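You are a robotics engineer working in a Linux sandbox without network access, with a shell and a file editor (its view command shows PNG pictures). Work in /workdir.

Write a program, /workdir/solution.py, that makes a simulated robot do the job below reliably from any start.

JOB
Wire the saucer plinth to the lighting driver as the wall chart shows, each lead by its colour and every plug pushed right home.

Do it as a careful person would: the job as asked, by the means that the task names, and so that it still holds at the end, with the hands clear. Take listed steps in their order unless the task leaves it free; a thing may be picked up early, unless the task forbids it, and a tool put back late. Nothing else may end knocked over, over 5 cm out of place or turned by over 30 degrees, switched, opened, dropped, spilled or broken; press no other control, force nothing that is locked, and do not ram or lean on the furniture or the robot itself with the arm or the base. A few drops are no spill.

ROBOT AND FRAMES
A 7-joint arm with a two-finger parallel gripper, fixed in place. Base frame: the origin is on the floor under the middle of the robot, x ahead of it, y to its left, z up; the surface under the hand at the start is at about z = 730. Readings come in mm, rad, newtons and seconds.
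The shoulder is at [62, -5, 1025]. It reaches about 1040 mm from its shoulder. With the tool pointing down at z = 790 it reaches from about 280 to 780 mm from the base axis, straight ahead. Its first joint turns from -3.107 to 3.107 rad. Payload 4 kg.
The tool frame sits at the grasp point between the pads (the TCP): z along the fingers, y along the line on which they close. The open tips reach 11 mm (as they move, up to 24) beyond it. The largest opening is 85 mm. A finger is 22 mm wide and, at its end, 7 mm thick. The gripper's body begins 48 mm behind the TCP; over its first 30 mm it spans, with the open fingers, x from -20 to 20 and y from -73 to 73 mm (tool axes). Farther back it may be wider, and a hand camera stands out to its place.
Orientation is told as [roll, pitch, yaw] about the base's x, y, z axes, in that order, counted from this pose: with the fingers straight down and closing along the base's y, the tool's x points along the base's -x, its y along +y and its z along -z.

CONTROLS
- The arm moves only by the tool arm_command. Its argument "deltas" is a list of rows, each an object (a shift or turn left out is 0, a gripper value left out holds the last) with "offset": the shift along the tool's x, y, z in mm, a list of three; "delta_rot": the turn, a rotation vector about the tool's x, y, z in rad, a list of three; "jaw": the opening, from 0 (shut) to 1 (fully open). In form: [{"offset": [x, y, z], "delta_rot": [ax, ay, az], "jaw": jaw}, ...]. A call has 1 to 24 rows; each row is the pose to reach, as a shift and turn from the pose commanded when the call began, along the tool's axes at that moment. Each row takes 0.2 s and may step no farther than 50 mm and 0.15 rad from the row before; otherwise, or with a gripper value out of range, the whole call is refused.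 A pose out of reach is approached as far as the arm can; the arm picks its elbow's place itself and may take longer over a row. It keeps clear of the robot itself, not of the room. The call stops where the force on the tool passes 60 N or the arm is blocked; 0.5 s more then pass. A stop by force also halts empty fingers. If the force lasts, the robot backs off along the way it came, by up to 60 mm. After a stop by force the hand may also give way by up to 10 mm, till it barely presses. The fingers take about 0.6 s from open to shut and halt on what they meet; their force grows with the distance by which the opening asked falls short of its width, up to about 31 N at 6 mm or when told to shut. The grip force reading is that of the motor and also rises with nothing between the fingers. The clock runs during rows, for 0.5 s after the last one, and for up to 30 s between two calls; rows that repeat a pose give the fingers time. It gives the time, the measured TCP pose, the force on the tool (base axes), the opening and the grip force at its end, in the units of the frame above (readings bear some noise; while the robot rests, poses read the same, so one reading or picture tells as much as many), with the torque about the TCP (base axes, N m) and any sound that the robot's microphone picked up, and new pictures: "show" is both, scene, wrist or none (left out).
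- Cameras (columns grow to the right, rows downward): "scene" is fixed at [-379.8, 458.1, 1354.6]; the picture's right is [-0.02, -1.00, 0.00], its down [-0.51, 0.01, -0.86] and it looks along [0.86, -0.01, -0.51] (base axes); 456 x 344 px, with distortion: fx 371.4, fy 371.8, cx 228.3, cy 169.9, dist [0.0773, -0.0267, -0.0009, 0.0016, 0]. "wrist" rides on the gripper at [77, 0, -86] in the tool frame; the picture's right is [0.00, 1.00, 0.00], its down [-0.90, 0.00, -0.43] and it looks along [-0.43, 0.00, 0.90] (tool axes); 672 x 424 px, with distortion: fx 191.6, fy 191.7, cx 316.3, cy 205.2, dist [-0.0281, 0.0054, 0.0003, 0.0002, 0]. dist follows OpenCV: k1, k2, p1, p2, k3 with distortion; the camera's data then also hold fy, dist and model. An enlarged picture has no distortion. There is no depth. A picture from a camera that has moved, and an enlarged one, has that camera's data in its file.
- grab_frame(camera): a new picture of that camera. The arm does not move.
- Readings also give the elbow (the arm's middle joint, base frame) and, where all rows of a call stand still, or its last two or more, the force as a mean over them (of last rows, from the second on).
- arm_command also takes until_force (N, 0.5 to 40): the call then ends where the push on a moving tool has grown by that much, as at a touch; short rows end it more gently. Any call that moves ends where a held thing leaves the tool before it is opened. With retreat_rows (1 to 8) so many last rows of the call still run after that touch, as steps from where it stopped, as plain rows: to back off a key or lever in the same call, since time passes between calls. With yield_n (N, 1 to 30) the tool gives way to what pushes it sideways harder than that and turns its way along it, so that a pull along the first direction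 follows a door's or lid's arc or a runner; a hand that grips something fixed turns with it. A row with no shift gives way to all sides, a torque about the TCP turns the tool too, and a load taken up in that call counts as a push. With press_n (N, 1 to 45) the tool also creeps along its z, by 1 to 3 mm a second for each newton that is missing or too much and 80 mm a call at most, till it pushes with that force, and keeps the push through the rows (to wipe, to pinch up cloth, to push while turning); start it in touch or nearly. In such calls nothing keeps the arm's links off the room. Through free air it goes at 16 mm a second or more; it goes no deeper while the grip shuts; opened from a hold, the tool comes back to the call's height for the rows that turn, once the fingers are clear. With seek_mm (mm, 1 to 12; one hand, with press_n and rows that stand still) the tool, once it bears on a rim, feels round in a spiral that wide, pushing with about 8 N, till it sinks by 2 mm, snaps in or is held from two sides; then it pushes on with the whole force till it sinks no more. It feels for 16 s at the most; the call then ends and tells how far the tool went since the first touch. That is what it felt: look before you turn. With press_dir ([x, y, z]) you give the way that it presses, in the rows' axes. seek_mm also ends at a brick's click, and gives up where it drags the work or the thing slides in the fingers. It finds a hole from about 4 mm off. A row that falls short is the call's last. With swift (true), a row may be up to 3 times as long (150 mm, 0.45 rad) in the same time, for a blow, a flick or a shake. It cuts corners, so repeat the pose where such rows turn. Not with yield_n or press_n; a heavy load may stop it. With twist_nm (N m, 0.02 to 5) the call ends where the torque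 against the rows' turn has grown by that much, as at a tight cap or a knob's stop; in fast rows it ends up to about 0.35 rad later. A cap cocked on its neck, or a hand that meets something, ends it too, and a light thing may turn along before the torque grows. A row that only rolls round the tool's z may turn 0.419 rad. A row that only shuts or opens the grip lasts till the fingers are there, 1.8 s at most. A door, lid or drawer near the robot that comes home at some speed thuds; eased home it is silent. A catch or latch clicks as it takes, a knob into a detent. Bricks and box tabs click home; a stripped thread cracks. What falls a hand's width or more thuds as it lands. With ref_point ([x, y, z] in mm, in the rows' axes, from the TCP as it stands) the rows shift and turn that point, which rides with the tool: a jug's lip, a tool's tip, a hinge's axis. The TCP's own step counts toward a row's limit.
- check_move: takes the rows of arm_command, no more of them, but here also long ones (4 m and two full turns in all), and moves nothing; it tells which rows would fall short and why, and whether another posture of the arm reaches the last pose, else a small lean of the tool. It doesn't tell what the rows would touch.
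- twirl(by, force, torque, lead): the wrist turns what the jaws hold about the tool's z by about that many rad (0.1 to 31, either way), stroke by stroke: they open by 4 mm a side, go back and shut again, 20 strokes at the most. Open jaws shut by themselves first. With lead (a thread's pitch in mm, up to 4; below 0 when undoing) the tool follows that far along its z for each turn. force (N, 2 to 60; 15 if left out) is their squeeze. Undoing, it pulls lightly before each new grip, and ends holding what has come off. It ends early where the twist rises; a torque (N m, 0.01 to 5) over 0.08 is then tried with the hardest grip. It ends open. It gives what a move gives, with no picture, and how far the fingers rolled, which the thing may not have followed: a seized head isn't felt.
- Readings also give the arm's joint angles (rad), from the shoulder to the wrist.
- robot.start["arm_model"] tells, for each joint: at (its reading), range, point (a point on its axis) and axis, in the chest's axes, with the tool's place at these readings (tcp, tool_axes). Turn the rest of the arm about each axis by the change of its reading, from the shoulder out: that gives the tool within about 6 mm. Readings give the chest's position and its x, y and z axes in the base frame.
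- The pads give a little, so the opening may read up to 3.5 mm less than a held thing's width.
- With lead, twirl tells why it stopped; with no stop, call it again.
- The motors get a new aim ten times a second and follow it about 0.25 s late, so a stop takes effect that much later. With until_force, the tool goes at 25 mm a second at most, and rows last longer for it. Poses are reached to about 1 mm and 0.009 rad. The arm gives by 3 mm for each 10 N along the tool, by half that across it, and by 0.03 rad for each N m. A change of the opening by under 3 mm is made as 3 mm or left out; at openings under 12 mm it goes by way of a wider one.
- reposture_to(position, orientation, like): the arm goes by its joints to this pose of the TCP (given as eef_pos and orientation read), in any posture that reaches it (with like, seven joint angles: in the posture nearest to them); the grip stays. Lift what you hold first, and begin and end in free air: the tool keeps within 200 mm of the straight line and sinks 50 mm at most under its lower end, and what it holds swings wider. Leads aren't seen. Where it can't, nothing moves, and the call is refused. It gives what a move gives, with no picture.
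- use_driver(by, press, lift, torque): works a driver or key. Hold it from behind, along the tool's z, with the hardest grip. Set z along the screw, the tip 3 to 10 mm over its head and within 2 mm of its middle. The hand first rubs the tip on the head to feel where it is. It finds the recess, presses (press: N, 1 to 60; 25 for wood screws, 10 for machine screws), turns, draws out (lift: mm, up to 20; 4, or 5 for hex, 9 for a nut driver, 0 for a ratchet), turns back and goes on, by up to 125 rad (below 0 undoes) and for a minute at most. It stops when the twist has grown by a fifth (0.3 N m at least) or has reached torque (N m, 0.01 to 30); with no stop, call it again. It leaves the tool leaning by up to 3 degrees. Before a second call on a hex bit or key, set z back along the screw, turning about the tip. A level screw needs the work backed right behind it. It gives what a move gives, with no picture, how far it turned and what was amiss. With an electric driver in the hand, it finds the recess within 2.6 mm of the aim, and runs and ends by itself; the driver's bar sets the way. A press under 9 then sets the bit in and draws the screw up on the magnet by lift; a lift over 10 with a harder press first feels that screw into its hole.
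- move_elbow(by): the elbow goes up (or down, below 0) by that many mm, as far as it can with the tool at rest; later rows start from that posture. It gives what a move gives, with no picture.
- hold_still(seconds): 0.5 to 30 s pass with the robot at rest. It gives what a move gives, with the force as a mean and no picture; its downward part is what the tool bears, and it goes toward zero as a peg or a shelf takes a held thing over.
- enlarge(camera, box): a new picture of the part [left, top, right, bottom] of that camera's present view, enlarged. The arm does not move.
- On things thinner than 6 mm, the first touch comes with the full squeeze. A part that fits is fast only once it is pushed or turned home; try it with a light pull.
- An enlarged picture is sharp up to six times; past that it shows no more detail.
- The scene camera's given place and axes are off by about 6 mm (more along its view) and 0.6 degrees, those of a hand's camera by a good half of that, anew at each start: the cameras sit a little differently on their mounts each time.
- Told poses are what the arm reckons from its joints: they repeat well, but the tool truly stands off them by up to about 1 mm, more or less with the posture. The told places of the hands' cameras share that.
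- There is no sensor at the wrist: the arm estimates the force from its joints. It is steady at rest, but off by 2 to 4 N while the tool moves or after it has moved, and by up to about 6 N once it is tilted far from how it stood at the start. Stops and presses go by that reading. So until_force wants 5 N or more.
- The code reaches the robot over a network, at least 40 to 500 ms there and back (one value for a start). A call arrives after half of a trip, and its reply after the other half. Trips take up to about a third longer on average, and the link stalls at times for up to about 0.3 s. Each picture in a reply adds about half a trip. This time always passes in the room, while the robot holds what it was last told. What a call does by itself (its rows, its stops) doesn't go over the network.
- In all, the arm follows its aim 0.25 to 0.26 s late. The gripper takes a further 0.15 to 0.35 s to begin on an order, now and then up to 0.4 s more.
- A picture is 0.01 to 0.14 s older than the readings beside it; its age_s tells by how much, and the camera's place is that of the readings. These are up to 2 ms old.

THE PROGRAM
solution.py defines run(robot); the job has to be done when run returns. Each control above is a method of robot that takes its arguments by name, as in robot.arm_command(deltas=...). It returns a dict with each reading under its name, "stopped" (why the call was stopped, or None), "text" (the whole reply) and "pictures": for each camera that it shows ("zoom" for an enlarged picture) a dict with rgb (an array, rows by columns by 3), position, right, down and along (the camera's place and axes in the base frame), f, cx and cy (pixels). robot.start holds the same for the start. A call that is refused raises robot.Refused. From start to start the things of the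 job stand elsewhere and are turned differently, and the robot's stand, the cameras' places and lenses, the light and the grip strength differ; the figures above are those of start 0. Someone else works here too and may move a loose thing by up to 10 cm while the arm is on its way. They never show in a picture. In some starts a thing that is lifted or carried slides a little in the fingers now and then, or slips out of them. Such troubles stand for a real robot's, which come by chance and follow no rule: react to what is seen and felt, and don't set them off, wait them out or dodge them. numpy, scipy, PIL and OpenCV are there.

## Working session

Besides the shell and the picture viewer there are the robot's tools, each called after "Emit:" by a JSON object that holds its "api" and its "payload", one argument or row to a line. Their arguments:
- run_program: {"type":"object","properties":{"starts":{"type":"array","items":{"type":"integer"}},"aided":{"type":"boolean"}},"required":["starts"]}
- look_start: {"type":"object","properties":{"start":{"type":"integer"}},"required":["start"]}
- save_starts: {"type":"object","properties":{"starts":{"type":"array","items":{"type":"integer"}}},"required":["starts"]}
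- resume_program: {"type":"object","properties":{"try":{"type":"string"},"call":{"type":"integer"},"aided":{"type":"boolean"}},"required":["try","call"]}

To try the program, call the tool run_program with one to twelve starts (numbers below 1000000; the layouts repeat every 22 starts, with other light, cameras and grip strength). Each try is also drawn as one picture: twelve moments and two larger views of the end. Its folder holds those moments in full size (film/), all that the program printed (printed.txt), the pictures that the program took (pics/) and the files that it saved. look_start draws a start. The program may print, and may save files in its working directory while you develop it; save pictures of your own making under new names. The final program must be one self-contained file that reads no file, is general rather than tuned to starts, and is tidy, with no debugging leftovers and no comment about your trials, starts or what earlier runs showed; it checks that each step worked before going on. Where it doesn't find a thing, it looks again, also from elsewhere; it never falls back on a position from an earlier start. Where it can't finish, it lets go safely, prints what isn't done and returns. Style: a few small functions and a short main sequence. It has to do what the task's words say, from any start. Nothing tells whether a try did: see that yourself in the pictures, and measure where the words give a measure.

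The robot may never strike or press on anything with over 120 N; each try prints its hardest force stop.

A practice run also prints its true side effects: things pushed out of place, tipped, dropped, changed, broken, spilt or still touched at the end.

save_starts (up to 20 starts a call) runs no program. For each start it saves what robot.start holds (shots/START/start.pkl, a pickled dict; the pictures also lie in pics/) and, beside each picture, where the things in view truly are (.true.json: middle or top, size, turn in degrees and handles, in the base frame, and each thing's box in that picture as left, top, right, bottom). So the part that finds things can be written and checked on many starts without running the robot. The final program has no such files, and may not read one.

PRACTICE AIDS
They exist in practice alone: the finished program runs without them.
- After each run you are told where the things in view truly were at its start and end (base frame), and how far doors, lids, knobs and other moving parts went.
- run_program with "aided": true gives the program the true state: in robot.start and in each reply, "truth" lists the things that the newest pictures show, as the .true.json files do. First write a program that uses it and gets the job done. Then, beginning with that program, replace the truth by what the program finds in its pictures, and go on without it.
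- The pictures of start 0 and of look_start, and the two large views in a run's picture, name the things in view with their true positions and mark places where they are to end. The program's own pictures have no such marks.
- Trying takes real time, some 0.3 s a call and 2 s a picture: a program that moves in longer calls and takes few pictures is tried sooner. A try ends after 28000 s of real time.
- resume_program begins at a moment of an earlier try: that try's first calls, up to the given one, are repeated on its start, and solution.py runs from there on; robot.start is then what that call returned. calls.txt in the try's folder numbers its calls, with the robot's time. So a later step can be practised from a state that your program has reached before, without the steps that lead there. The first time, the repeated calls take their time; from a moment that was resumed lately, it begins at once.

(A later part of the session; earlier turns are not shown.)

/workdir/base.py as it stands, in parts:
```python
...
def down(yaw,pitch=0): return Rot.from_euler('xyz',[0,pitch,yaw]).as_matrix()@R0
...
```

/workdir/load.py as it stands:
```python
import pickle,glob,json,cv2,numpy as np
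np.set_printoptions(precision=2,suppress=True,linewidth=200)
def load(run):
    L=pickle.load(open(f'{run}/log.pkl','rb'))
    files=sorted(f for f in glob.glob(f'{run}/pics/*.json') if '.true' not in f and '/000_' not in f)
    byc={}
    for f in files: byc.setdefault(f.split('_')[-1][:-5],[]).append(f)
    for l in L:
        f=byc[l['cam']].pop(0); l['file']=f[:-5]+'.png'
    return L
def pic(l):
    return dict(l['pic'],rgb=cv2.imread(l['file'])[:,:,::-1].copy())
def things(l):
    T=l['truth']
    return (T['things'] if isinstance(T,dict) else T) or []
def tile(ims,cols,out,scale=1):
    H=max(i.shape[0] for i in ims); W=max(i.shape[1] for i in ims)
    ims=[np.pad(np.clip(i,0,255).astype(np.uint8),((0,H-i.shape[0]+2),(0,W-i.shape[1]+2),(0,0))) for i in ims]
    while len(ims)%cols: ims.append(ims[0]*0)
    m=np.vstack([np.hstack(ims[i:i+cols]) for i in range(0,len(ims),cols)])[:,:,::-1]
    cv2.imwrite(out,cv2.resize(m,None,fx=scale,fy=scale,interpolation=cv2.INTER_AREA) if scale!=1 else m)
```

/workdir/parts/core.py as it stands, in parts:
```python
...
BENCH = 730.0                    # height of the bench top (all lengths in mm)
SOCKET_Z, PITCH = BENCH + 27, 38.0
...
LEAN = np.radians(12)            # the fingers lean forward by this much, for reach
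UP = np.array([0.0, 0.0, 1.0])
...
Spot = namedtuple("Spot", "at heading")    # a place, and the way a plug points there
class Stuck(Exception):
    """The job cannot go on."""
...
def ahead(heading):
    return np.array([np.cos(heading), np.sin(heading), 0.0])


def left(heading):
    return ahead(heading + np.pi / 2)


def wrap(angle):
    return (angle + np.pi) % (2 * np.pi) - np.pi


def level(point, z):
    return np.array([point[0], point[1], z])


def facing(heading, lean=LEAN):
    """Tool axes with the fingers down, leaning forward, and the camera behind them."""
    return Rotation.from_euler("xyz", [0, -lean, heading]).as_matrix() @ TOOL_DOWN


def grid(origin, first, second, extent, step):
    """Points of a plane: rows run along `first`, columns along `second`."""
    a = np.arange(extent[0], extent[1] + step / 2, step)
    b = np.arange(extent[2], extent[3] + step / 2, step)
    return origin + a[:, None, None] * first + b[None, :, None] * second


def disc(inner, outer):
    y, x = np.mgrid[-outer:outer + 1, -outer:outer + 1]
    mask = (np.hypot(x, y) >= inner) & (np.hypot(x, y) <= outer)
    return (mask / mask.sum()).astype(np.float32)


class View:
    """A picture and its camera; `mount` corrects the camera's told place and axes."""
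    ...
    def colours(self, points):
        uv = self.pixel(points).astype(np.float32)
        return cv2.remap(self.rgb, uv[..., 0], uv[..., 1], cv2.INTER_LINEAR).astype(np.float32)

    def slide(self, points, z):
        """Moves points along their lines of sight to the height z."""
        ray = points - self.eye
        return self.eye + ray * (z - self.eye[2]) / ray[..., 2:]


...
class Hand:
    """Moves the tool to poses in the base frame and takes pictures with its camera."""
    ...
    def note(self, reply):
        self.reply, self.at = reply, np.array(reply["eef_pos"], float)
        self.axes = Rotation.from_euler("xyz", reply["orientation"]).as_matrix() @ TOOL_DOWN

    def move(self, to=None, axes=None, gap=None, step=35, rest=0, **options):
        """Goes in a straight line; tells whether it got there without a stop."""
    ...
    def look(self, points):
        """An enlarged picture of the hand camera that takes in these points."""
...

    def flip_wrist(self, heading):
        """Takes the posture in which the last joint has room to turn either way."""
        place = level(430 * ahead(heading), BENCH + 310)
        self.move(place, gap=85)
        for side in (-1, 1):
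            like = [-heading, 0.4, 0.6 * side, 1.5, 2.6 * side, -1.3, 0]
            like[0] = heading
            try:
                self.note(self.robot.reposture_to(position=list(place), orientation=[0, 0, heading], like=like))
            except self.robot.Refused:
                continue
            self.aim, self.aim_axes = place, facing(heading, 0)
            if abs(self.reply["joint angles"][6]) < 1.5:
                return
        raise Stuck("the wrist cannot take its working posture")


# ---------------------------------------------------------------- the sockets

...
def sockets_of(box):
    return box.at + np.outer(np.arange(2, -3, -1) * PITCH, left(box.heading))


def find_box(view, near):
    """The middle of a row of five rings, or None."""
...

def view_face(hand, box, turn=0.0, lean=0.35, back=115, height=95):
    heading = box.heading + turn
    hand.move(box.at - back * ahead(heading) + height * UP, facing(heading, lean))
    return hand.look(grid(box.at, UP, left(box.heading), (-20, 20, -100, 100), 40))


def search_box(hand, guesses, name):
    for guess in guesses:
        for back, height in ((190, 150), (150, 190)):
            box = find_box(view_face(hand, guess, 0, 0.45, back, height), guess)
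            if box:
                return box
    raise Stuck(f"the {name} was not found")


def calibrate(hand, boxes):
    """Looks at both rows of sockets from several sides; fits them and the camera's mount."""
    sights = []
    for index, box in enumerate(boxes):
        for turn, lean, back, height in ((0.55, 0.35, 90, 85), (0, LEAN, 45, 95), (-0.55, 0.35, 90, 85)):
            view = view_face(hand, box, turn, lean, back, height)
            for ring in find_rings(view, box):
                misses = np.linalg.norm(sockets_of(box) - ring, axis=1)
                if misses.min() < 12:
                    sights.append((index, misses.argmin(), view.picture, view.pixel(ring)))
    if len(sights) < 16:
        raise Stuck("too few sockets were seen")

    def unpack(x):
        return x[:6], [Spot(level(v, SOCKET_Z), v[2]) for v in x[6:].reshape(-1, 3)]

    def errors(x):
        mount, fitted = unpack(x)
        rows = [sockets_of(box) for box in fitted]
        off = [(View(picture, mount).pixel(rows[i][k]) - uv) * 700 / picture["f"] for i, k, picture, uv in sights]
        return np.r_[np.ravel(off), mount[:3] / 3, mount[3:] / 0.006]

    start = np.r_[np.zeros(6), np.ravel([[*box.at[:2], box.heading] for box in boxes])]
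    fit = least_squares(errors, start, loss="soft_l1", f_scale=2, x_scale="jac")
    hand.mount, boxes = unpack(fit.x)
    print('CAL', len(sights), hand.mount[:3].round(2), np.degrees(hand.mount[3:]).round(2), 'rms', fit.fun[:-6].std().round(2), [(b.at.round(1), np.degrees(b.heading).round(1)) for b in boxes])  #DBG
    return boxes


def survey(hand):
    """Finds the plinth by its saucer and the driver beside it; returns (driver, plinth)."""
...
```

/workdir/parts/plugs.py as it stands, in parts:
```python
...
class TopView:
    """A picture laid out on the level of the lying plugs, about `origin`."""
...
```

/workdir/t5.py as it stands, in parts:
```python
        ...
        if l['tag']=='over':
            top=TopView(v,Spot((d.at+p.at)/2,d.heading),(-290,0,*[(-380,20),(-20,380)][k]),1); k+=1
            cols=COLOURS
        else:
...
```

```bash
cd /workdir && python t5.py 2>&1 | tail -70; nproc; free -g
```

```text
1 over white [-129.29   11.67  -68.67    1.  ]
1 over green [-127.47  204.77  178.89    0.67]
1 over green [ 84.28 200.65 165.51   0.66]
3 over red [   5.08 -457.17   41.24    1.  ]
3 over blue [-0.73 -1.48 -1.14  0.59]
3 over blue [-0.97 -0.1  -0.56  0.62]
3 over yellow [-1.21 -0.38 -0.17  0.63]
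3 over white [0.22 0.38 1.34 0.63]
3 over green [ -0.71 157.67 171.65   0.65]
3 over green [-201.9   128.63   19.06    0.63]
3 over white [0.31 0.62 2.2  0.59]
3 near red [  -5.58  -15.78 -101.52    1.  ]
3 near blue [ -0.69 -17.2   96.17   1.  ]
4 over red [  91.39 -494.14 -121.75    0.99]
4 over yellow [-0.23 -0.36 -0.65  0.57]
4 over green [-22.87 129.96  24.96   0.59]
4 over green [-198.73   23.9    38.62    0.6 ]
4 over white [-0.88  1.36  1.34  0.56]
5 over red [  72.   -500.91   49.24    1.  ]
5 over blue [-0.08 -1.31 -2.13  0.54]
5 over blue [ 0.56 -1.3  -3.99  0.54]
5 over yellow [ 0.59 -0.81  0.79  0.59]
5 over yellow [ 0.9  -0.85 -0.07  0.51]
5 over white [ 9.62 14.47 59.53  1.  ]
5 over green [-163.57  160.18   13.1     0.63]
5 over green [ 27.32 110.7  154.8    0.55]
5 over white [-108.66  -13.34   70.79    0.76]
6 over blue [ 0.81 -0.69 -4.06  0.56]
6 over blue [ 0.76 -0.65 -3.2   0.59]
6 over yellow [ 0.52 -1.95 -1.53  0.6 ]
6 over white [-189.05   16.65 -146.23    0.99]
6 over white [-169.96    7.01 -160.55    0.97]
6 near red [ 8.59 19.54 91.01  1.  ]
6 near red [  2.99   9.36 -92.14   1.  ]
6 near white [  5.27  -8.85 -13.5    1.  ]
7 over blue [ 0.25 -2.89 -6.    0.55]
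7 over blue [-1.13 -1.74 -1.7   0.57]
7 over white [ -8.09 -14.56 132.5    1.  ]
7 over white [ -6.76  15.31 146.25   1.  ]
7 over green [-244.58   34.28   21.05    0.69]
7 over green [ -66.34  107.64 -175.19    0.71]
7 near green [ -3.03  14.89 -31.89   1.  ]
9 over blue [-0.58 -0.32 -1.02  0.53]
9 over blue [-0.7  -0.45 -1.88  0.6 ]
9 over yellow [-0.6  -0.34  0.21  0.59]
9 over yellow [-0.63 -0.64  1.07  0.52]
9 over green [  24.12  139.21 -177.48    0.66]
9 over green [-174.26   97.45   17.9     0.64]
9 over white [ -75.49  -18.68 -108.35    0.96]
9 near white [-58.52 -18.34  70.69   0.6 ]
15 over yellow [-0.2  -1.77 -0.25  0.64]
15 over yellow [ 0.2  -1.55 -2.25  0.5 ]
15 over white [1.4  1.55 2.48 0.58]
15 over green [105.95 246.38 164.66   0.61]
15 over green [-97.76 262.76  -5.4    0.6 ]
15 over white [0.78 1.21 2.48 0.53]
15 near white [ -7.16  19.34 104.95   0.99]
15 near white [ -2.8    4.1  165.77   0.8 ]
15 near white [-54.16  14.93 174.17   1.  ]
19 over red [-193.1  -480.68 -115.33    1.  ]
19 over blue [ 0.21 -1.97 -2.94  0.53]
19 over blue [ 0.31 -0.72  1.36  0.56]
19 over green [ -54.09   92.98 -152.31    0.55]
19 over green [-212.03    2.8  -153.84    0.65]
19 near red [-0.14 -2.12 -0.36  0.87]
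19 near blue [ 0.56 -2.71 -2.65  0.73]
19 near white [ -2.62  16.17 129.94   0.78]
over 70 [-0.04  0.18  0.59  0.77] [0.55 0.7  0.96 0.06]
near 95 [ 0.53 -0.02 -0.27  0.85] [0.66 0.83 0.76 0.09]
19.192842960357666
2
               total        used        free      shared  buff/cache   available
Mem:               3           0           3           0           0           3
Swap:              0           0           0
```

View /workdir/my/m.png

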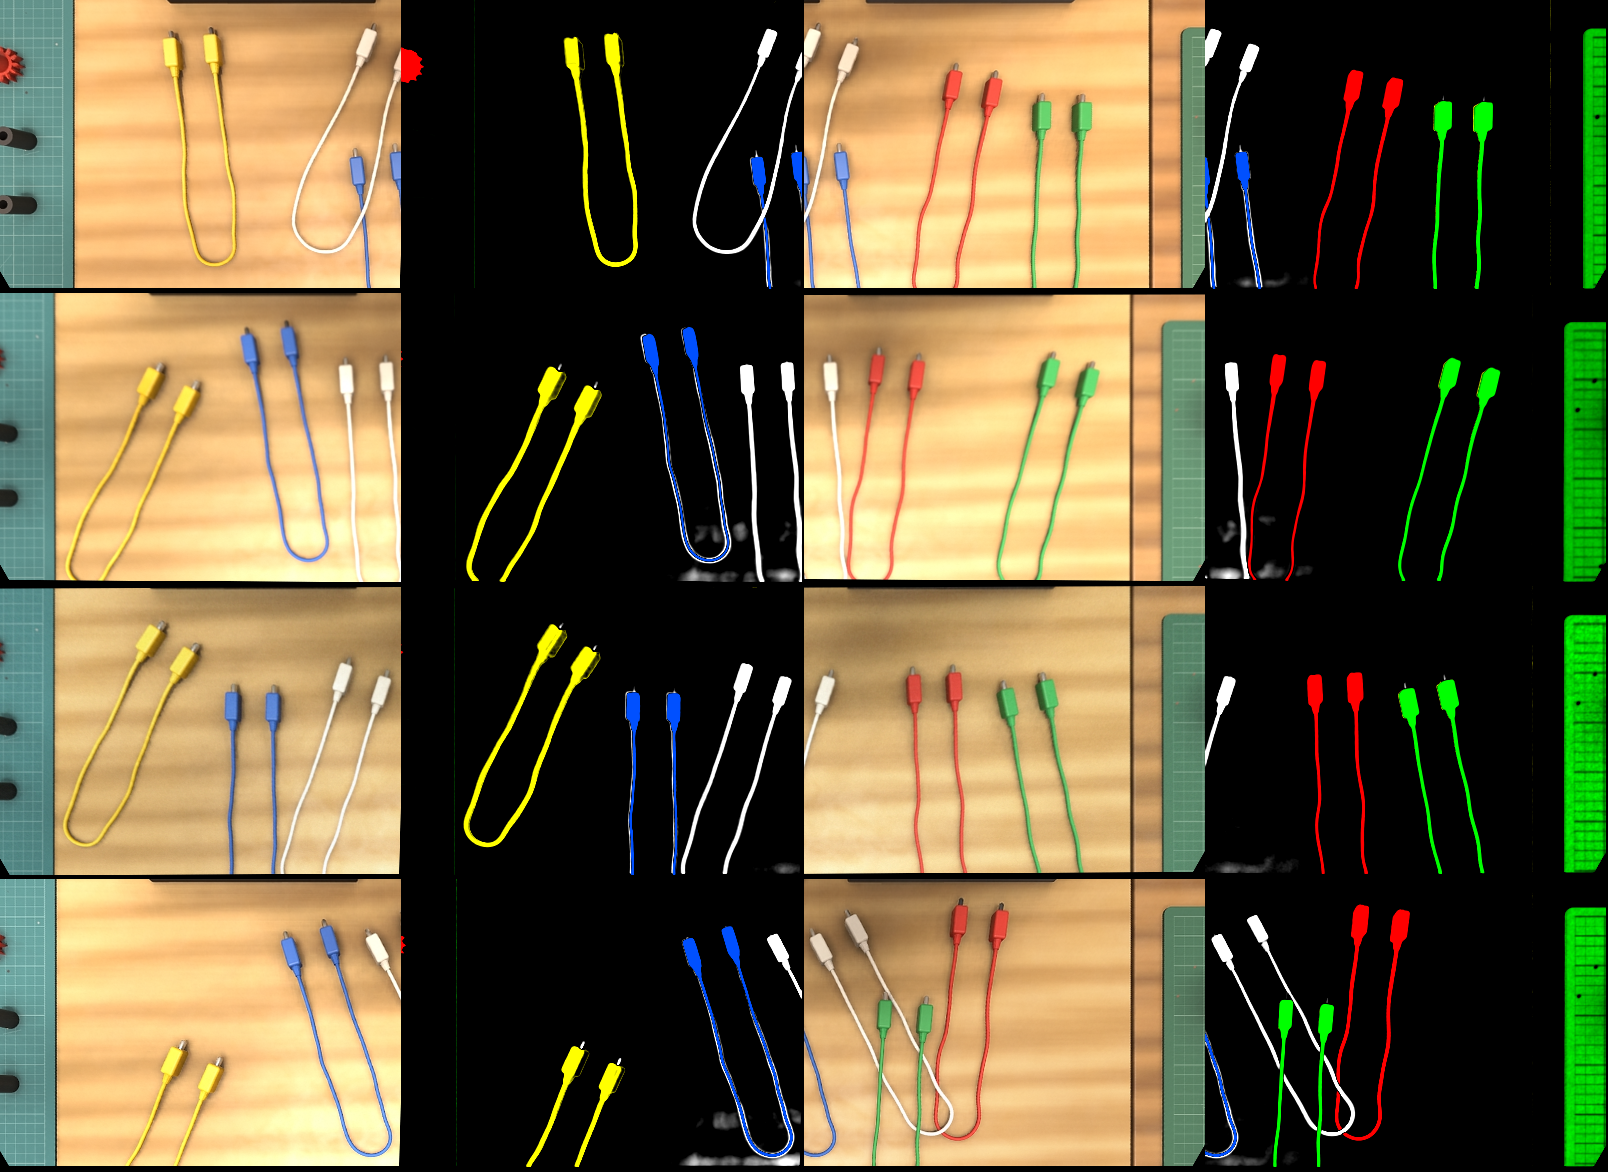

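```bash
cd /workdir && cat > t6.py <<'EOF'
from load import *
import sys,time
exec(open('parts/core.py').read()+open('parts/plugs.py').read())
COL=dict(red=(255,0,0),blue=(0,80,255),yellow=(255,255,0),green=(0,255,0),white=(255,255,255))
def painted(top): return sum(top.paint[c][...,None]*np.array(COL[c]) for c in COL)
ims=[]
for s in (0,3,6,9,15,19):
    L=load(f'runs/007_start{s}')
    row=[]
    for l in L:
        if l['cam']!='zoom' or l['tag']!='near': continue
        v=View(pic(l),l['hand']['mount'])
        ax=l['hand']['axes']; h=np.arctan2(-ax[0,1],ax[1,1]); c=l['hand']['at']-25*ahead(h)
        top=TopView(v,Spot(c,h),(-45,40,-36,36),0.5)
        ims.append(np.hstack([top.rgb[::-1,::-1],painted(top)[::-1,::-1]]))
tile(ims,5,'my/m.png')
EOF
python t6.py
```

```text
(no output)
```

View /workdir/my/m.png

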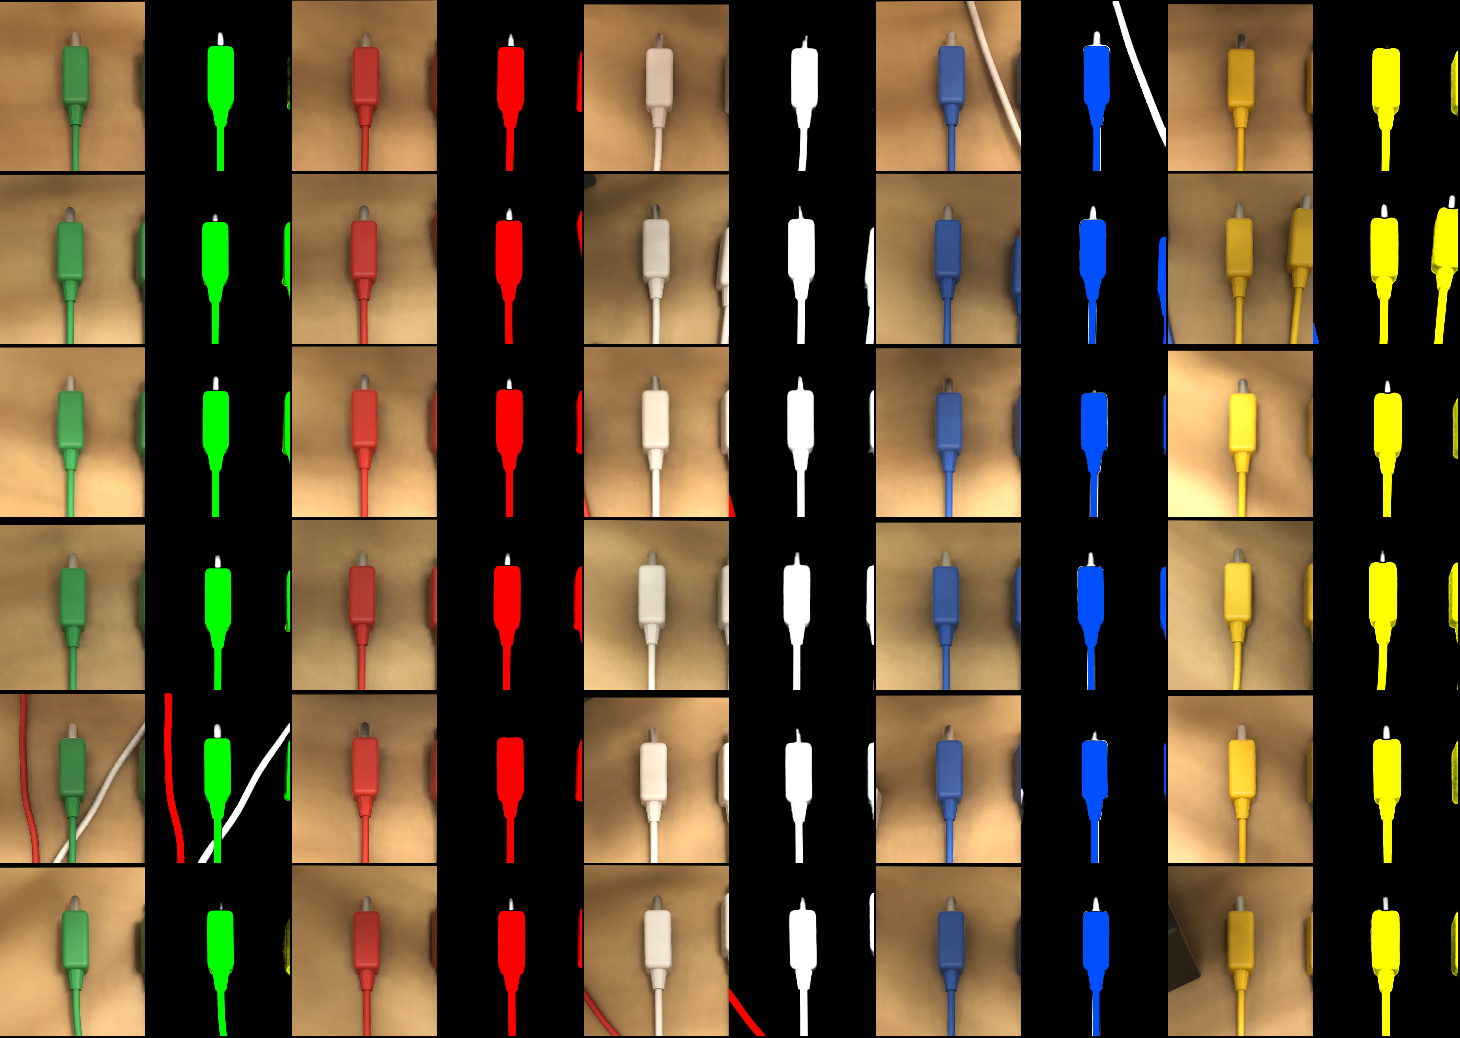

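```bash
cd /workdir && python - <<'EOF'
s=open('parts/core.py').read()
a=s.index('    def flip_wrist'); b=s.index('# ---------------------------------------------------------------- the sockets')
s=s[:a]+'''    def flip_wrist(self, heading):
        """Takes the posture in which the last joint has room to turn either way."""
        for reach, height in ((420, 310), (470, 310), (470, 370), (520, 310), (400, 370)):
            place = level(reach * ahead(heading), BENCH + height)
            self.move(place, gap=85)
            for side in (-1, 1):
                like = [heading + 0.45 * side, 0.45, 0.8 * side, 1.55, 2.8 * side, -1.3, 0.4 * side]
                try:
                    self.note(self.robot.reposture_to(position=list(place), orientation=[0, 0, heading], like=like))
                except self.robot.Refused:
                    continue
                self.aim, self.aim_axes = place, facing(heading, 0)
                if abs(self.reply["joint angles"][6]) < 1.5:
                    return
        raise Stuck("the wrist cannot take its working posture")


'''+s[b:]
s=s.replace('''def view_face(hand, box, turn=0.0, lean=0.35, back=115, height=95):
    heading = box.heading + turn
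    hand.move(box.at - back * ahead(heading) + height * UP, facing(heading, lean))
    return hand.look(grid(box.at, UP, left(box.heading), (-20, 20, -100, 100), 40))
''','''def view_face(hand, box, turn, back, height, reach):
    heading = box.heading + turn
    hand.move(box.at - back * ahead(heading) + height * UP, facing(heading))
    return hand.look(grid(box.at, UP, left(box.heading), (-20, 20, -reach, reach), 20))
''')
s=s.replace('''        for back, height in ((190, 150), (150, 190)):
            box = find_box(view_face(hand, guess, 0, 0.45, back, height), guess)''','''        for back, height in ((130, 150), (90, 170)):
            box = find_box(view_face(hand, guess, 0, back, height, 170), guess)''')
s=s.replace('''        for turn, lean, back, height in ((0.55, 0.35, 90, 85), (0, LEAN, 45, 95), (-0.55, 0.35, 90, 85)):
            view = view_face(hand, box, turn, lean, back, height)''','''        for turn, back, height in ((0.55, 90, 75), (0, 45, 95), (-0.55, 90, 75)):
            view = view_face(hand, box, turn, back, height, 100)''')
s=s.replace("    print('CAL'","    log('CAL'")
open('parts/core.py','w').write(s)
EOF
cat > parts/plugs.py <<'EOF'


# ---------------------------------------------------------------- seeing plugs

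HALF, BODY, TIP = 6.5, 13.5, 23.0     # half the plug's width, half its body, its middle to its tip
REST_Z = BENCH + HALF


def ramp(value, zero, one):
    return np.clip((value - zero) / (one - zero), 0, 1)


def paints(rgb):
    """For each lead's colour, how much each pixel has it (0 to 1), judged against the wood."""
    r, g, b = cv2.split(np.log(cv2.GaussianBlur(rgb, (0, 0), 0.7) + 4))
    x, y = g - r, b - g
    wood = (x > -0.5) & (x < -0.08) & (y > -0.75) & (y < -0.22) & (g > 4.2)
    x0, y0, b0 = [np.median(v[wood]) for v in (x, y, b)] if wood.mean() > 0.03 else (-0.26, -0.45, 4.5)
    x, y, b = x - x0, y - y0, b - b0
    lit = ramp(np.maximum(r, np.maximum(g, b + b0)), 3.3, 3.7)
    return {
        "red": lit * ramp(x, -0.25, -0.5),
        "blue": lit * ramp(y, 0.4, 0.7) * ramp(x, 0.25, 0.4),
        "yellow": lit * ramp(y, -0.15, -0.35) * ramp(x, -0.15, -0.05) * ramp(x, 0.45, 0.35),
        "green": lit * ramp(x, 0.3, 0.6) * ramp(y, 0.3, 0.15),
        "white": ramp(y, 0.13, 0.28) * ramp(y, 0.65, 0.5) * ramp(x, 0.4, 0.3) * ramp(x, -0.05, 0.05) * ramp(b, 0.05, 0.3),
    }


def plug_parts():
    """Corner points of a plug's body, sleeve and start of cord; x points along the pin."""
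    signs = np.array(np.meshgrid(*[(-1, 1)] * 3)).reshape(3, -1).T
    body = np.vstack([signs * (np.array([BODY, HALF, HALF]) - 1.2 + 1.2 * bulge) for bulge in np.eye(3)])
    turn = np.linspace(0, 2 * np.pi, 12, endpoint=False)
    rims = [np.c_[np.full(12, x), r * np.cos(turn), r * np.sin(turn)] for x, r in ((-BODY, 4.3), (-TIP, 2.8), (-33, 1.5))]
    return body, np.vstack(rims[:2]), np.vstack(rims[1:])


class TopView:
    """A picture laid out on the level plane through `origin`."""
    PARTS = plug_parts()

    def __init__(self, view, origin, extent, step):
        self.view, self.step, self.z = view, step, origin.at[2]
        self.frame = np.array([ahead(origin.heading), left(origin.heading)])
        self.points = grid(origin.at, *self.frame, extent, step)
        self.rgb = view.colours(self.points)  #DBG
        self.paint = paints(view.colours(self.points))

    def cover(self, values, plug, grow=1.0):
        """The sum of the values within a plug's outline, and the area of that outline."""
        axes = np.array([ahead(plug.heading), left(plug.heading), UP])
        outlines = [self.view.slide(plug.at + grow * part @ axes, self.z) - self.points[0, 0] for part in self.PARTS]
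        outlines = [outline @ self.frame[::-1].T / self.step for outline in outlines]
        corner = np.floor(np.vstack(outlines).min(0)) - 1
        size = np.int32(np.vstack(outlines).max(0) + 3 - corner)
        mask = np.zeros(4 * size[::-1], np.uint8)
        for outline in outlines:
            cv2.fillConvexPoly(mask, cv2.convexHull(np.int32(((outline - corner) * 4 + 1.5) * 16)), 255, shift=4)
        mask = cv2.resize(mask, size, interpolation=cv2.INTER_AREA) / 255
        return (mask * cv2.warpAffine(values, np.c_[np.eye(2), -corner], size)).sum(), mask.sum()


def climb(score, start, steps, rounds=4):
    """Pattern search for the best score."""
    best, top = np.array(start, float), score(start)
    for shrink in 0.5 ** np.arange(rounds):
        for _ in range(12):
            tries = [best + sign * shrink * move for move in np.diag(steps) for sign in (-1, 1)]
            scores = [score(x) for x in tries]
            if max(scores) <= top:
                break
            best, top = tries[np.argmax(scores)], max(scores)
    return best


def find_plugs(top, colour):
    """The plugs of one colour in a top view, the clearest first."""
    own = np.float32(top.paint[colour])
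    other = np.max([paint for name, paint in top.paint.items() if name != colour], axis=0)
    evidence = np.float32(own - np.clip(1 - own - other, 0, 1))
    radius = int(round(HALF / top.step))
    density = sum(cv2.filter2D(own, -1, disc(0, r), borderType=cv2.BORDER_CONSTANT) for r in (radius, 2 * radius))

    def spot(x):
        return Spot(level(x, top.z), wrap(x[2]))

    def fit(x):
        return top.cover(evidence, spot(x))[0]

    plugs = []
    while density.max() > 0.9:
        peak = top.points.reshape(-1, 3)[density.argmax()]
        density[np.linalg.norm(top.points - peak, axis=2) < 20] = 0
        if own[np.linalg.norm(top.points - peak, axis=2) < 30].mean() > 0.45:
            continue
        heading = max(np.arange(0, 2 * np.pi, 0.2), key=lambda h: fit([*peak[:2], h]))
        plug = spot(max((climb(fit, [*peak[:2], h], [2, 2, 0.12]) for h in (heading, heading + np.pi)), key=fit))
        (inside, area), (around, room) = top.cover(own, plug), top.cover(own, plug, 1.6)
        quality = inside / area - (around - inside) / (room - area)
        if quality > 0.45 and all(np.linalg.norm(plug.at - p.at) > 10 for _, p in plugs):
            plugs.append((quality, plug))
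    return [(plug, q) for q, plug in sorted(plugs, key=lambda entry: -entry[0])]
EOF
sed -i 's/Spot((d.at+p.at)\/2,d.heading)/Spot(level((d.at+p.at)\/2,REST_Z),d.heading)/; s/Spot(c,h)/Spot(level(c,REST_Z),h)/; s/cols=COLOURS/cols=COL/g; s/q<0.65/q<0.55/' t5.py && python t5.py
```

```text
0 over red [ -75.9  -496.34   18.2     0.57]
0 over yellow [-0.78 -2.08 -0.47  0.7 ]
0 over yellow [-1.3  -2.52 -3.04  0.62]
0 over white [-0.77 -2.58 -1.68  0.67]
0 over white [-1.3  -4.04  5.19  0.53]
0 near green [ 0.53 -2.61 -2.74  0.79]
0 near white [ 0.18 -3.69 -4.26  0.73]
0 near blue [ 0.63 -2.64 -3.62  0.75]
1 near red [ -10.32    1.66 -179.82    0.64]
3 over red [   4.3  -444.91   24.34    0.58]
3 over green [  5.35 155.44   3.68   0.46]
4 over red [  90.12 -480.04   41.06    0.59]
4 over green [-22.27 128.87  31.55   0.45]
4 near blue [ 0.36 -2.66 -3.68  0.72]
5 over red [  69.19 -489.6    32.34    0.56]
5 over green [-164.7   155.91   -3.23    0.5 ]
5 near red [ -9.37   0.19 179.46   0.66]
6 over yellow [-14.26  -1.96 179.24   0.48]
6 near red [ -8.79  -0.02 179.62   0.66]
7 over blue [ 0.   -2.86 -2.56  0.67]
15 over white [0.72 2.87 5.06 0.6 ]
15 near green [ -10.68   -0.13 -179.96    0.63]
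15 near blue [ 1.66 -2.52 -3.36  0.73]
15 near white [0.68 2.16 5.06 0.75]
19 over yellow [ 3.52 -1.67 -2.68  0.5 ]
19 near green [ 0.37 -2.36 -1.14  0.79]
19 near red [-0.28 -2.12 -0.36  0.84]
19 near white [ 0.75 -2.06 -1.07  0.77]
19 near blue [ 0.42 -3.23 -2.94  0.74]
over 103 [ 0.01 -0.04  0.18  0.75] [0.58 0.84 1.11 0.06]
near 93 [ 0.59  0.05 -0.21  0.83] [0.67 0.82 0.89 0.05]
26.621390342712402
```

```bash
cd /workdir && python - <<'EOF'
s=open('parts/plugs.py').read()
s=s.replace('''        quality = inside / area - (around - inside) / (room - area)
        if quality > 0.45 and all(np.linalg.norm(plug.at - p.at) > 10 for _, p in plugs):
            plugs.append((quality, plug))
    return [(plug, q) for q, plug in sorted(plugs, key=lambda entry: -entry[0])]''','''        plugs.append((plug, inside / area, (around - inside) / (room - area)))
    return plugs''')
open('parts/plugs_t.py','w').write(s)
EOF
cat > t5.py <<'EOF'
from load import *
import sys,time
exec(open('parts/core.py').read()+open('parts/plugs_t.py').read())
COL=dict(red=(255,0,0),blue=(0,80,255),yellow=(255,255,0),green=(0,255,0),white=(255,255,255))
E={'over':[],'near':[]}
for s in (0,1,3,4,5,6,7,9,15,19):
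    L=load(f'runs/007_start{s}')
    T={}
    for l in L:
        for t in things(l):
            if 'plug' in t['name']: T[tuple(t['centre'])]=t
    k=0
    for l in L:
        if l['cam']!='zoom' or l['tag'] not in E: continue
        d,p=[Spot(*b) for b in l['hand']['boxes']]
        v=View(pic(l),l['hand']['mount'])
        if l['tag']=='over':
            top=TopView(v,Spot(level((d.at+p.at)/2,REST_Z),d.heading),(-290,0,*[(-380,20),(-20,380)][k]),1); k+=1
        else:
            ax=l['hand']['axes']; h=np.arctan2(-ax[0,1],ax[1,1]); c=l['hand']['at']-25*ahead(h)
            top=TopView(v,Spot(level(c,REST_Z),h),(-50,40,-50,50),0.5)
        for col in COL:
            for plug,a,b in find_plugs(top,col):
                if l['tag']=='near' and np.linalg.norm((plug.at-c)[:2])>20: continue
                t=min([t for t in T.values() if t['name']==col+' plug'],key=lambda t:np.linalg.norm(t['centre']-plug.at))
                e=plug.at-t['centre']; h=np.radians(t['yaw']+90)
                e=[e@ahead(h),e@left(h),np.degrees(wrap(plug.heading-h)),a,b]
                if abs(e[0])>3 or abs(e[1])>2 or abs(e[2])>6: print(s,l['tag'],col,np.array(e))
                else: E[l['tag']].append(e)
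for k,v in E.items(): print(k,len(v),np.mean(v,0),np.std(v,0),np.min(v,0),np.max(v,0))
EOF
python t5.py
```

```text
0 over red [ -75.9  -496.34   18.2     0.6     0.03]
0 over yellow [-0.78 -2.08 -0.47  0.83  0.13]
0 over yellow [-1.3  -2.52 -3.04  0.75  0.13]
0 over yellow [-0.61 -2.14 -0.56  0.83  0.13]
0 over white [-0.77 -2.58 -1.68  0.74  0.07]
0 over green [ 57.21 112.34 172.1    0.65   0.24]
0 over green [-130.32  115.59    1.46    0.66    0.22]
0 over green [-130.87  116.06    4.33    0.65    0.24]
0 over green [-39.16 113.95   3.27   0.64   0.35]
0 over green [ 29.31 112.77 173.44   0.64   0.35]
0 over green [-23.95 113.16  -0.16   0.63   0.34]
0 over green [ 21.15 112.97 172.58   0.63   0.34]
0 over green [-81.82 114.68  -4.17   0.66   0.34]
0 over white [-1.3  -4.04  5.19  0.55  0.02]
0 near red [-6.13 -0.32 -0.51  0.86  0.14]
0 near blue [-3.82 -1.29 -0.28  0.83  0.12]
0 near yellow [-4.73 -1.18 -0.56  0.91  0.15]
1 over white [-4.53  0.81 -0.29  0.85  0.2 ]
1 over green [ 80.3  206.09 147.18   0.83   0.58]
1 over white [-4.53  0.81 -0.29  0.84  0.19]
1 near red [ -10.32    1.66 -179.82    0.79    0.14]
1 near white [-5.12  1.85 -0.29  0.83  0.17]
1 near blue [-4.7   1.16  0.18  0.8   0.15]
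1 near yellow [-5.88  1.18 -0.66  0.86  0.19]
3 over red [   4.3  -444.91   24.34    0.61    0.02]
3 over green [-204.68  125.99 -172.4     0.77    0.37]
3 over green [  5.35 155.44   3.68   0.76   0.3 ]
3 near green [  -8.61    0.06 -179.28    0.8     0.11]
3 near yellow [-5.85  0.32  0.18  0.87  0.18]
4 over red [  90.12 -480.04   41.06    0.62    0.04]
4 over green [-22.27 128.87  31.55   0.73   0.28]
4 over green [-23.31 128.24  30.4    0.73   0.29]
4 near red [-4.79  0.38  0.3   0.88  0.13]
5 over red [  69.19 -489.6    32.34    0.58    0.02]
5 over yellow [ -8.25  -0.59 166.95   0.68   0.14]
5 over yellow [ -6.46  -0.81 170.39   0.72   0.14]
5 over green [-164.7   155.91   -3.23    0.76    0.26]
5 over green [ 15.49 111.46 159.1    0.73   0.29]
5 over green [-164.97  156.4    -2.94    0.76    0.26]
5 near green [-3.64  0.61 -0.08  0.87  0.12]
5 near red [ -9.37   0.19 179.46   0.79   0.13]
6 over yellow [-14.26  -1.96 179.24   0.63   0.15]
6 over yellow [-111.41    2.7     8.21    0.37    0.13]
6 over yellow [-82.61   2.75 176.75   0.38   0.16]
6 over yellow [ -9.66  -1.49 176.66   0.69   0.13]
6 over green [-138.89  127.65    4.51    0.68    0.45]
6 over green [-55.06 105.95 152.51   0.67   0.51]
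6 over green [ 14.78  88.51 155.29   0.65   0.51]
6 over green [-21.06  96.09 -11.16   0.62   0.48]
6 over green [ 52.42  84.59 136.76   0.66   0.46]
6 over white [-192.46  -11.46  -81.86    0.43    0.13]
6 over white [-3.53 -0.29  1.31  0.82  0.17]
6 near green [-6.4  -0.03 -0.08  0.8   0.16]
6 near red [ -8.79  -0.02 179.62   0.79   0.13]
7 over blue [ 0.   -2.86 -2.56  0.73  0.06]
7 over blue [-0.25 -2.84 -2.65  0.73  0.06]
9 over yellow [ -9.93   0.23 163.79   0.63   0.12]
9 over yellow [-151.93   15.94  -11.91    0.35    0.14]
9 over green [ 19.68 145.49 156.74   0.82   0.54]
9 near green [-4.66  0.35  0.14  0.86  0.12]
15 over yellow [ 0.11 -2.47 -4.06  0.76  0.13]
15 over white [-186.82  -91.57  -60.92    0.48    0.07]
15 over white [0.72 2.87 5.06 0.66 0.06]
15 near green [ -10.68   -0.13 -179.96    0.77    0.14]
15 near red [-8.74 -0.5  -0.24  0.8   0.19]
19 over yellow [ 3.52 -1.67 -2.68  0.6   0.1 ]
19 over green [ -60.72   93.3  -169.68    0.78    0.51]
19 near green [-4.95 -1.61  0.95  0.84  0.14]
19 near red [-8.83 -1.15  0.41  0.81  0.19]
over 177 [-0.08 -0.05  0.15  0.84  0.09] [0.74 0.84 1.19 0.07 0.03] [-2.94 -1.98 -5.9   0.33  0.01] [2.52 1.61 2.59 0.94 0.17]
near 81 [0.25 0.14 0.07 0.94 0.09] [1.03 0.83 0.49 0.03 0.02] [-2.77 -1.53 -0.84  0.86  0.06] [2.62 1.88 1.38 0.98 0.13]
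```

```bash
cd /workdir && python - <<'EOF'
s=open('parts/plugs.py').read()
a=s.index('def find_plugs')
s=s[:a]+'''def fit_plug(top, colour, near):
    """Fits a plug's outline to the patch of its colour at `near`; None if the patch is no plug."""
    own, other = top.paint[colour], top.others(colour)
    evidence = own - np.clip(1 - own - other, 0, 1)

    def spot(x):
        return Spot(level(x, top.z), wrap(x[2]))

    def score(x):
        return top.cover(evidence, spot(x))[0]

    heading = max(np.arange(0, 2 * np.pi, 0.2), key=lambda h: score([*near[:2], h]))
    plug = spot(max((climb(score, [*near[:2], h], [2, 2, 0.12]) for h in (heading, heading + np.pi)), key=score))
    (inside, area), (around, room) = top.cover(own, plug), top.cover(own, plug, 1.6)
    hidden = min(top.cover(other, plug)[0], area / 3)
    plug = Spot(*plug); QQ.append((inside / (area - hidden), (around - inside) / (room - area)))  #DBG
    return plug if inside > 0.68 * (area - hidden) and around - inside < 0.21 * (room - area) else None


def find_plugs(top, colour):
    """The plugs of one colour in a top view."""
    radius = int(round(HALF / top.step))
    near, wide, far = [cv2.filter2D(top.paint[colour], -1, disc(0, k * radius)) for k in (1, 2, 5)]
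    density = np.pad((near + wide)[2 * radius:-2 * radius, 2 * radius:-2 * radius], 2 * radius) * (far < 0.35)
    plugs = []
    while density.max() > 1.0:
        peak = top.points.reshape(-1, 3)[density.argmax()]
        density[np.linalg.norm(top.points - peak, axis=2) < 9] = 0
        plug = fit_plug(top, colour, peak)
        if plug and all(np.linalg.norm(plug.at - p.at) > 12 for p in plugs):
            plugs.append(plug)
            offset = (top.points - plug.at) @ np.c_[ahead(plug.heading), left(plug.heading)]
            density[(abs(offset) < (TIP + 8, HALF + 3)).all(2)] = 0
    return plugs
'''
s=s.replace('''    def cover(self''','''    def others(self, colour):
        return np.max([paint for name, paint in self.paint.items() if name != colour], axis=0)

    def cover(self''')
s=s.replace("self.paint = paints(view.colours(self.points))","self.paint = {colour: np.float32(paint) for colour, paint in paints(view.colours(self.points)).items()}")
s=s.replace("REST_Z = BENCH + HALF\n","REST_Z = BENCH + HALF\nQQ=[]  #DBG\n")
open('parts/plugs.py','w').write(s)
t=open('t5.py').read()
t=t.replace('plugs_t','plugs').replace('for plug,a,b in find_plugs(top,col):','for plug in find_plugs(top,col):\n                a,b=QQ[-1]')
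open('t5.py','w').write(t)
EOF
time python t5.py
```

```text
0 over yellow [-0.78 -2.08 -0.47  0.75  0.13]
0 over yellow [-1.3  -2.52 -3.04  0.75  0.13]
0 over white [-0.77 -2.58 -1.68  0.74  0.07]
7 over blue [ 0.   -2.86 -2.56  0.79  0.05]
over 101 [ 0.01 -0.05  0.17  0.83  0.14] [0.58 0.85 1.11 0.07 0.14] [-1.58 -1.96 -2.99  0.56  0.01] [1.4  1.61 2.59 0.93 0.59]
near 50 [0.65 0.13 0.04 0.89 0.08] [0.76 0.84 0.48 0.04 0.02] [-0.72 -1.53 -0.84  0.82  0.04] [2.62 1.88 0.94 0.97 0.11]
real	0m14.728s
user	0m14.642s
sys	0m0.312s
```

```bash
cd /workdir && cat > parts/work.py <<'EOF'


# ---------------------------------------------------------------- the work

CHART = [("red", "RIM"), ("blue", "DRIVE"), ("yellow", "DOME"), ("green", "BEACON"), ("white", "DECK")]
PLINTH_SOCKETS = ["DOME", "RIM", "DECK", "DRIVE", "BEACON"]
OPEN = 21                         # the gap with which the fingers go round a plug


def hold(plug, back=0.0, up=0.0):
    """The tool's pose that holds a plug by its sides, or would after going forward and down."""
    axes = facing(plug.heading)
    return plug.at - (3 + back) * ahead(plug.heading) - 17 * axes[:, 2] + (3 + up) * UP, axes


def seats(driver, plinth):
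    """For each lead's colour, where its two plugs are when they are home."""
    def seat(box, index):
        return Spot(sockets_of(box)[index] - BODY * ahead(box.heading), box.heading)
    return {colour: [seat(driver, k), seat(plinth, PLINTH_SOCKETS.index(name))] for k, (colour, name) in enumerate(CHART)}


def clutter(top, plug, colour):
    """The area in mm2 that cords and plugs take up where the fingers have to go."""
    along, across = np.moveaxis((top.points - plug.at) @ np.c_[ahead(plug.heading), left(plug.heading)], 2, 0)
    things = cv2.erode(np.maximum(top.others(colour), top.paint[colour] * (abs(across) > 12)), np.ones((2, 2)))
    return ((things > 0.6) & (along > -18) & (along < 10) & (abs(across) < 20)).sum() * top.step ** 2


def overview(hand, front, open_seats):
    """The loose plugs on the bench, as (colour, plug, clutter)."""
    found = []
    for side in (1, -1):
        origin = Spot(front.at + side * 150 * left(front.heading), front.heading)
        hand.move(origin.at - 140 * ahead(front.heading) + 255 * UP, facing(front.heading, 0), gap=OPEN)
        extent = (-320, 50, -210, 210)
        top = TopView(hand.look(grid(origin.at, ahead(front.heading), left(front.heading), extent, 30)), origin, extent, 1)
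        for colour in open_seats:
            for plug in find_plugs(top, colour):
                seated = any(np.linalg.norm(top.view.slide(plug.at, SOCKET_Z) - seat.at) < 12 for seat in hand.seats[colour])
                if not seated and all(np.linalg.norm(plug.at - p.at) > 12 for _, p, _ in found):
                    found.append((colour, plug, clutter(top, plug, colour)))
    return found


def inspect(hand, plug, colour, extent=(-70, 40, -50, 50)):
    """A close look from above: the top view and the plug in it, or None."""
    hand.move(plug.at + 80 * UP + 15 * ahead(plug.heading), facing(plug.heading))
    top = TopView(hand.look(grid(plug.at, ahead(plug.heading), left(plug.heading), extent, 10)), plug, extent, 0.5)
    near = [p for p in find_plugs(top, colour) if np.linalg.norm(p.at - plug.at) < 20]
    return top, min(near, key=lambda p: np.linalg.norm(p.at - plug.at), default=None)


def holds_plug(hand):
    return abs(hand.reply["gripper_width"] - 2 * HALF) < 1.5


def take(hand, plug):
    hand.move(*hold(plug, up=22), gap=OPEN)
    hand.move(*hold(plug), step=8)
    hand.move(gap=0, rest=3)
    return holds_plug(hand)


def push_home(hand, seat):
    hand.move(hand.aim + 60 * UP, step=20)
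    hand.move(*hold(seat, back=35, up=40))
    hand.move(*hold(seat, back=15), step=12, rest=1)
    hand.robot.grab_frame(camera="wrist")  #DBG
    hand.move(*hold(seat, back=-20), step=3, until_force=25)
    log("PUSH", (hold(seat)[0] - hand.at) @ ahead(seat.heading), hand.reply.get("heard"))


def let_go(hand):
    hand.move(hand.at, gap=OPEN + 2, rest=3)
    hand.move(hand.aim - 40 * hand.aim_axes[:, 2], step=15)


def run(robot):
    hand = Hand(robot)
    hand.boxes = driver, plinth = survey(hand)
    front = Spot(level((driver.at + plinth.at) / 2, REST_Z), driver.heading)
    hand.seats = seats(driver, plinth)
    open_seats = {colour: list(pair) for colour, pair in hand.seats.items()}
    order = ["blue", "white", "red", "yellow", "green"]
    for _ in range(12):
        if not open_seats:
            break
        robot.tag = "over"  #DBG
        loose = overview(hand, front, open_seats)
        log("LOOSE", [(c, p.at[:2].round(), round(np.degrees(p.heading - front.heading)), k) for c, p, k in loose])
        options = []
        for colour, pair in open_seats.items():
            plugs = sorted(((p, k) for c, p, k in loose if c == colour), key=lambda e: -e[0].at @ left(e[0].heading * 0 + front.heading))
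            if len(plugs) == len(pair):
                options += [(k > 8, len(pair), order.index(colour), np.linalg.norm(p.at - s.at), colour, p, s) for (p, k), s in zip(plugs, pair)]
        if not options:
            break
        *why, colour, plug, seat = min(options, key=lambda o: o[:4])
        robot.tag = "near"  #DBG
        top, plug = inspect(hand, plug, colour)
        log("CHOSE", colour, why, plug, plug and clutter(top, plug, colour))
        if plug is None:
            continue
        if not take(hand, plug):
            log("MISSED")
            let_go(hand)
            continue
        robot.tag = "push"  #DBG
        push_home(hand, seat)
        let_go(hand)
        robot.tag = "home"  #DBG
        log("HOME", inspect(hand, seat, colour)[1], seat)
        open_seats[colour] = [s for s in open_seats[colour] if s is not seat]
        if not open_seats[colour]:
            del open_seats[colour]
    robot.tag = "end"  #DBG
    overview(hand, front, {})
EOF
cat > parts/devlog.py <<'EOF'


import pickle as _pk
_out = []
def log(*a):
    _out.append(' '.join(str(x) for x in a))
class _Spy:
    def __init__(s, robot):
        s._r = robot; s.start = robot.start; s.Refused = robot.Refused; s.log = []; s.tag = ''; s.n = 0
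    def __getattr__(s, name):
        f = getattr(s._r, name)
        def call(**kw):
            r = f(**kw); s.n += 1
            for cam, p in r.get('pictures', {}).items():
                s.log.append(dict(cam=cam, n=s.n, tag=s.tag, pic={k: v for k, v in p.items() if k != 'rgb'}, truth=r.get('truth'), hand=getattr(s,'state',lambda:None)()))
                log('  pic', s.n, cam, s.tag, 'index', len(s.log) - 1)
            if 'eef_pos' in r and name not in ('enlarge', 'grab_frame'):
                extra = {k: v for k, v in r.items() if k not in ('time_s','eef_pos','orientation','force','ft_torque','gripper_width','grasp_force','joint angles','elbow','text','pictures','truth','chest position','chest axes','mean force') and not k.startswith('joints allow') and v is not None}
                log('  .', s.n, r['time_s'], r['eef_pos'], r['orientation'], 'F', r['force'], 'w', r['gripper_width'], r['grasp_force'], 'q', r['joint angles'][3:], {k:str(v)[:70] for k,v in extra.items()} or '', 'OUT OF REACH' if 'out of reach' in r['text'] else '')
            s.last = r
            return r
        return call
_run = run
_Hand_init = Hand.__init__
def _init(self, robot):
    _Hand_init(self, robot)
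    robot.state = lambda: dict(at=self.at, axes=self.axes, mount=self.mount, boxes=[tuple(b) for b in getattr(self,'boxes',[])])
Hand.__init__ = _init
def run(robot):
    np.set_printoptions(precision=2, suppress=True, linewidth=200, legacy='1.25')
    spy = _Spy(robot)
    try:
        _run(spy)
    finally:
        _pk.dump(spy.log, open('log.pkl', 'wb'))
        open('dbg.txt', 'w').write('\n'.join(_out) + '\n')
EOF
cat > build.sh <<'EOF'
cd /workdir && cat parts/core.py parts/plugs.py parts/work.py parts/devlog.py > solution.py && python -m pyflakes solution.py 2>/dev/null; python -c "import ast;ast.parse(open('/workdir/solution.py').read())"
EOF
sh build.sh; python -c "import numpy; print(numpy.__version__); numpy.set_printoptions(legacy='1.25')"
```

```text
2.3.5
```

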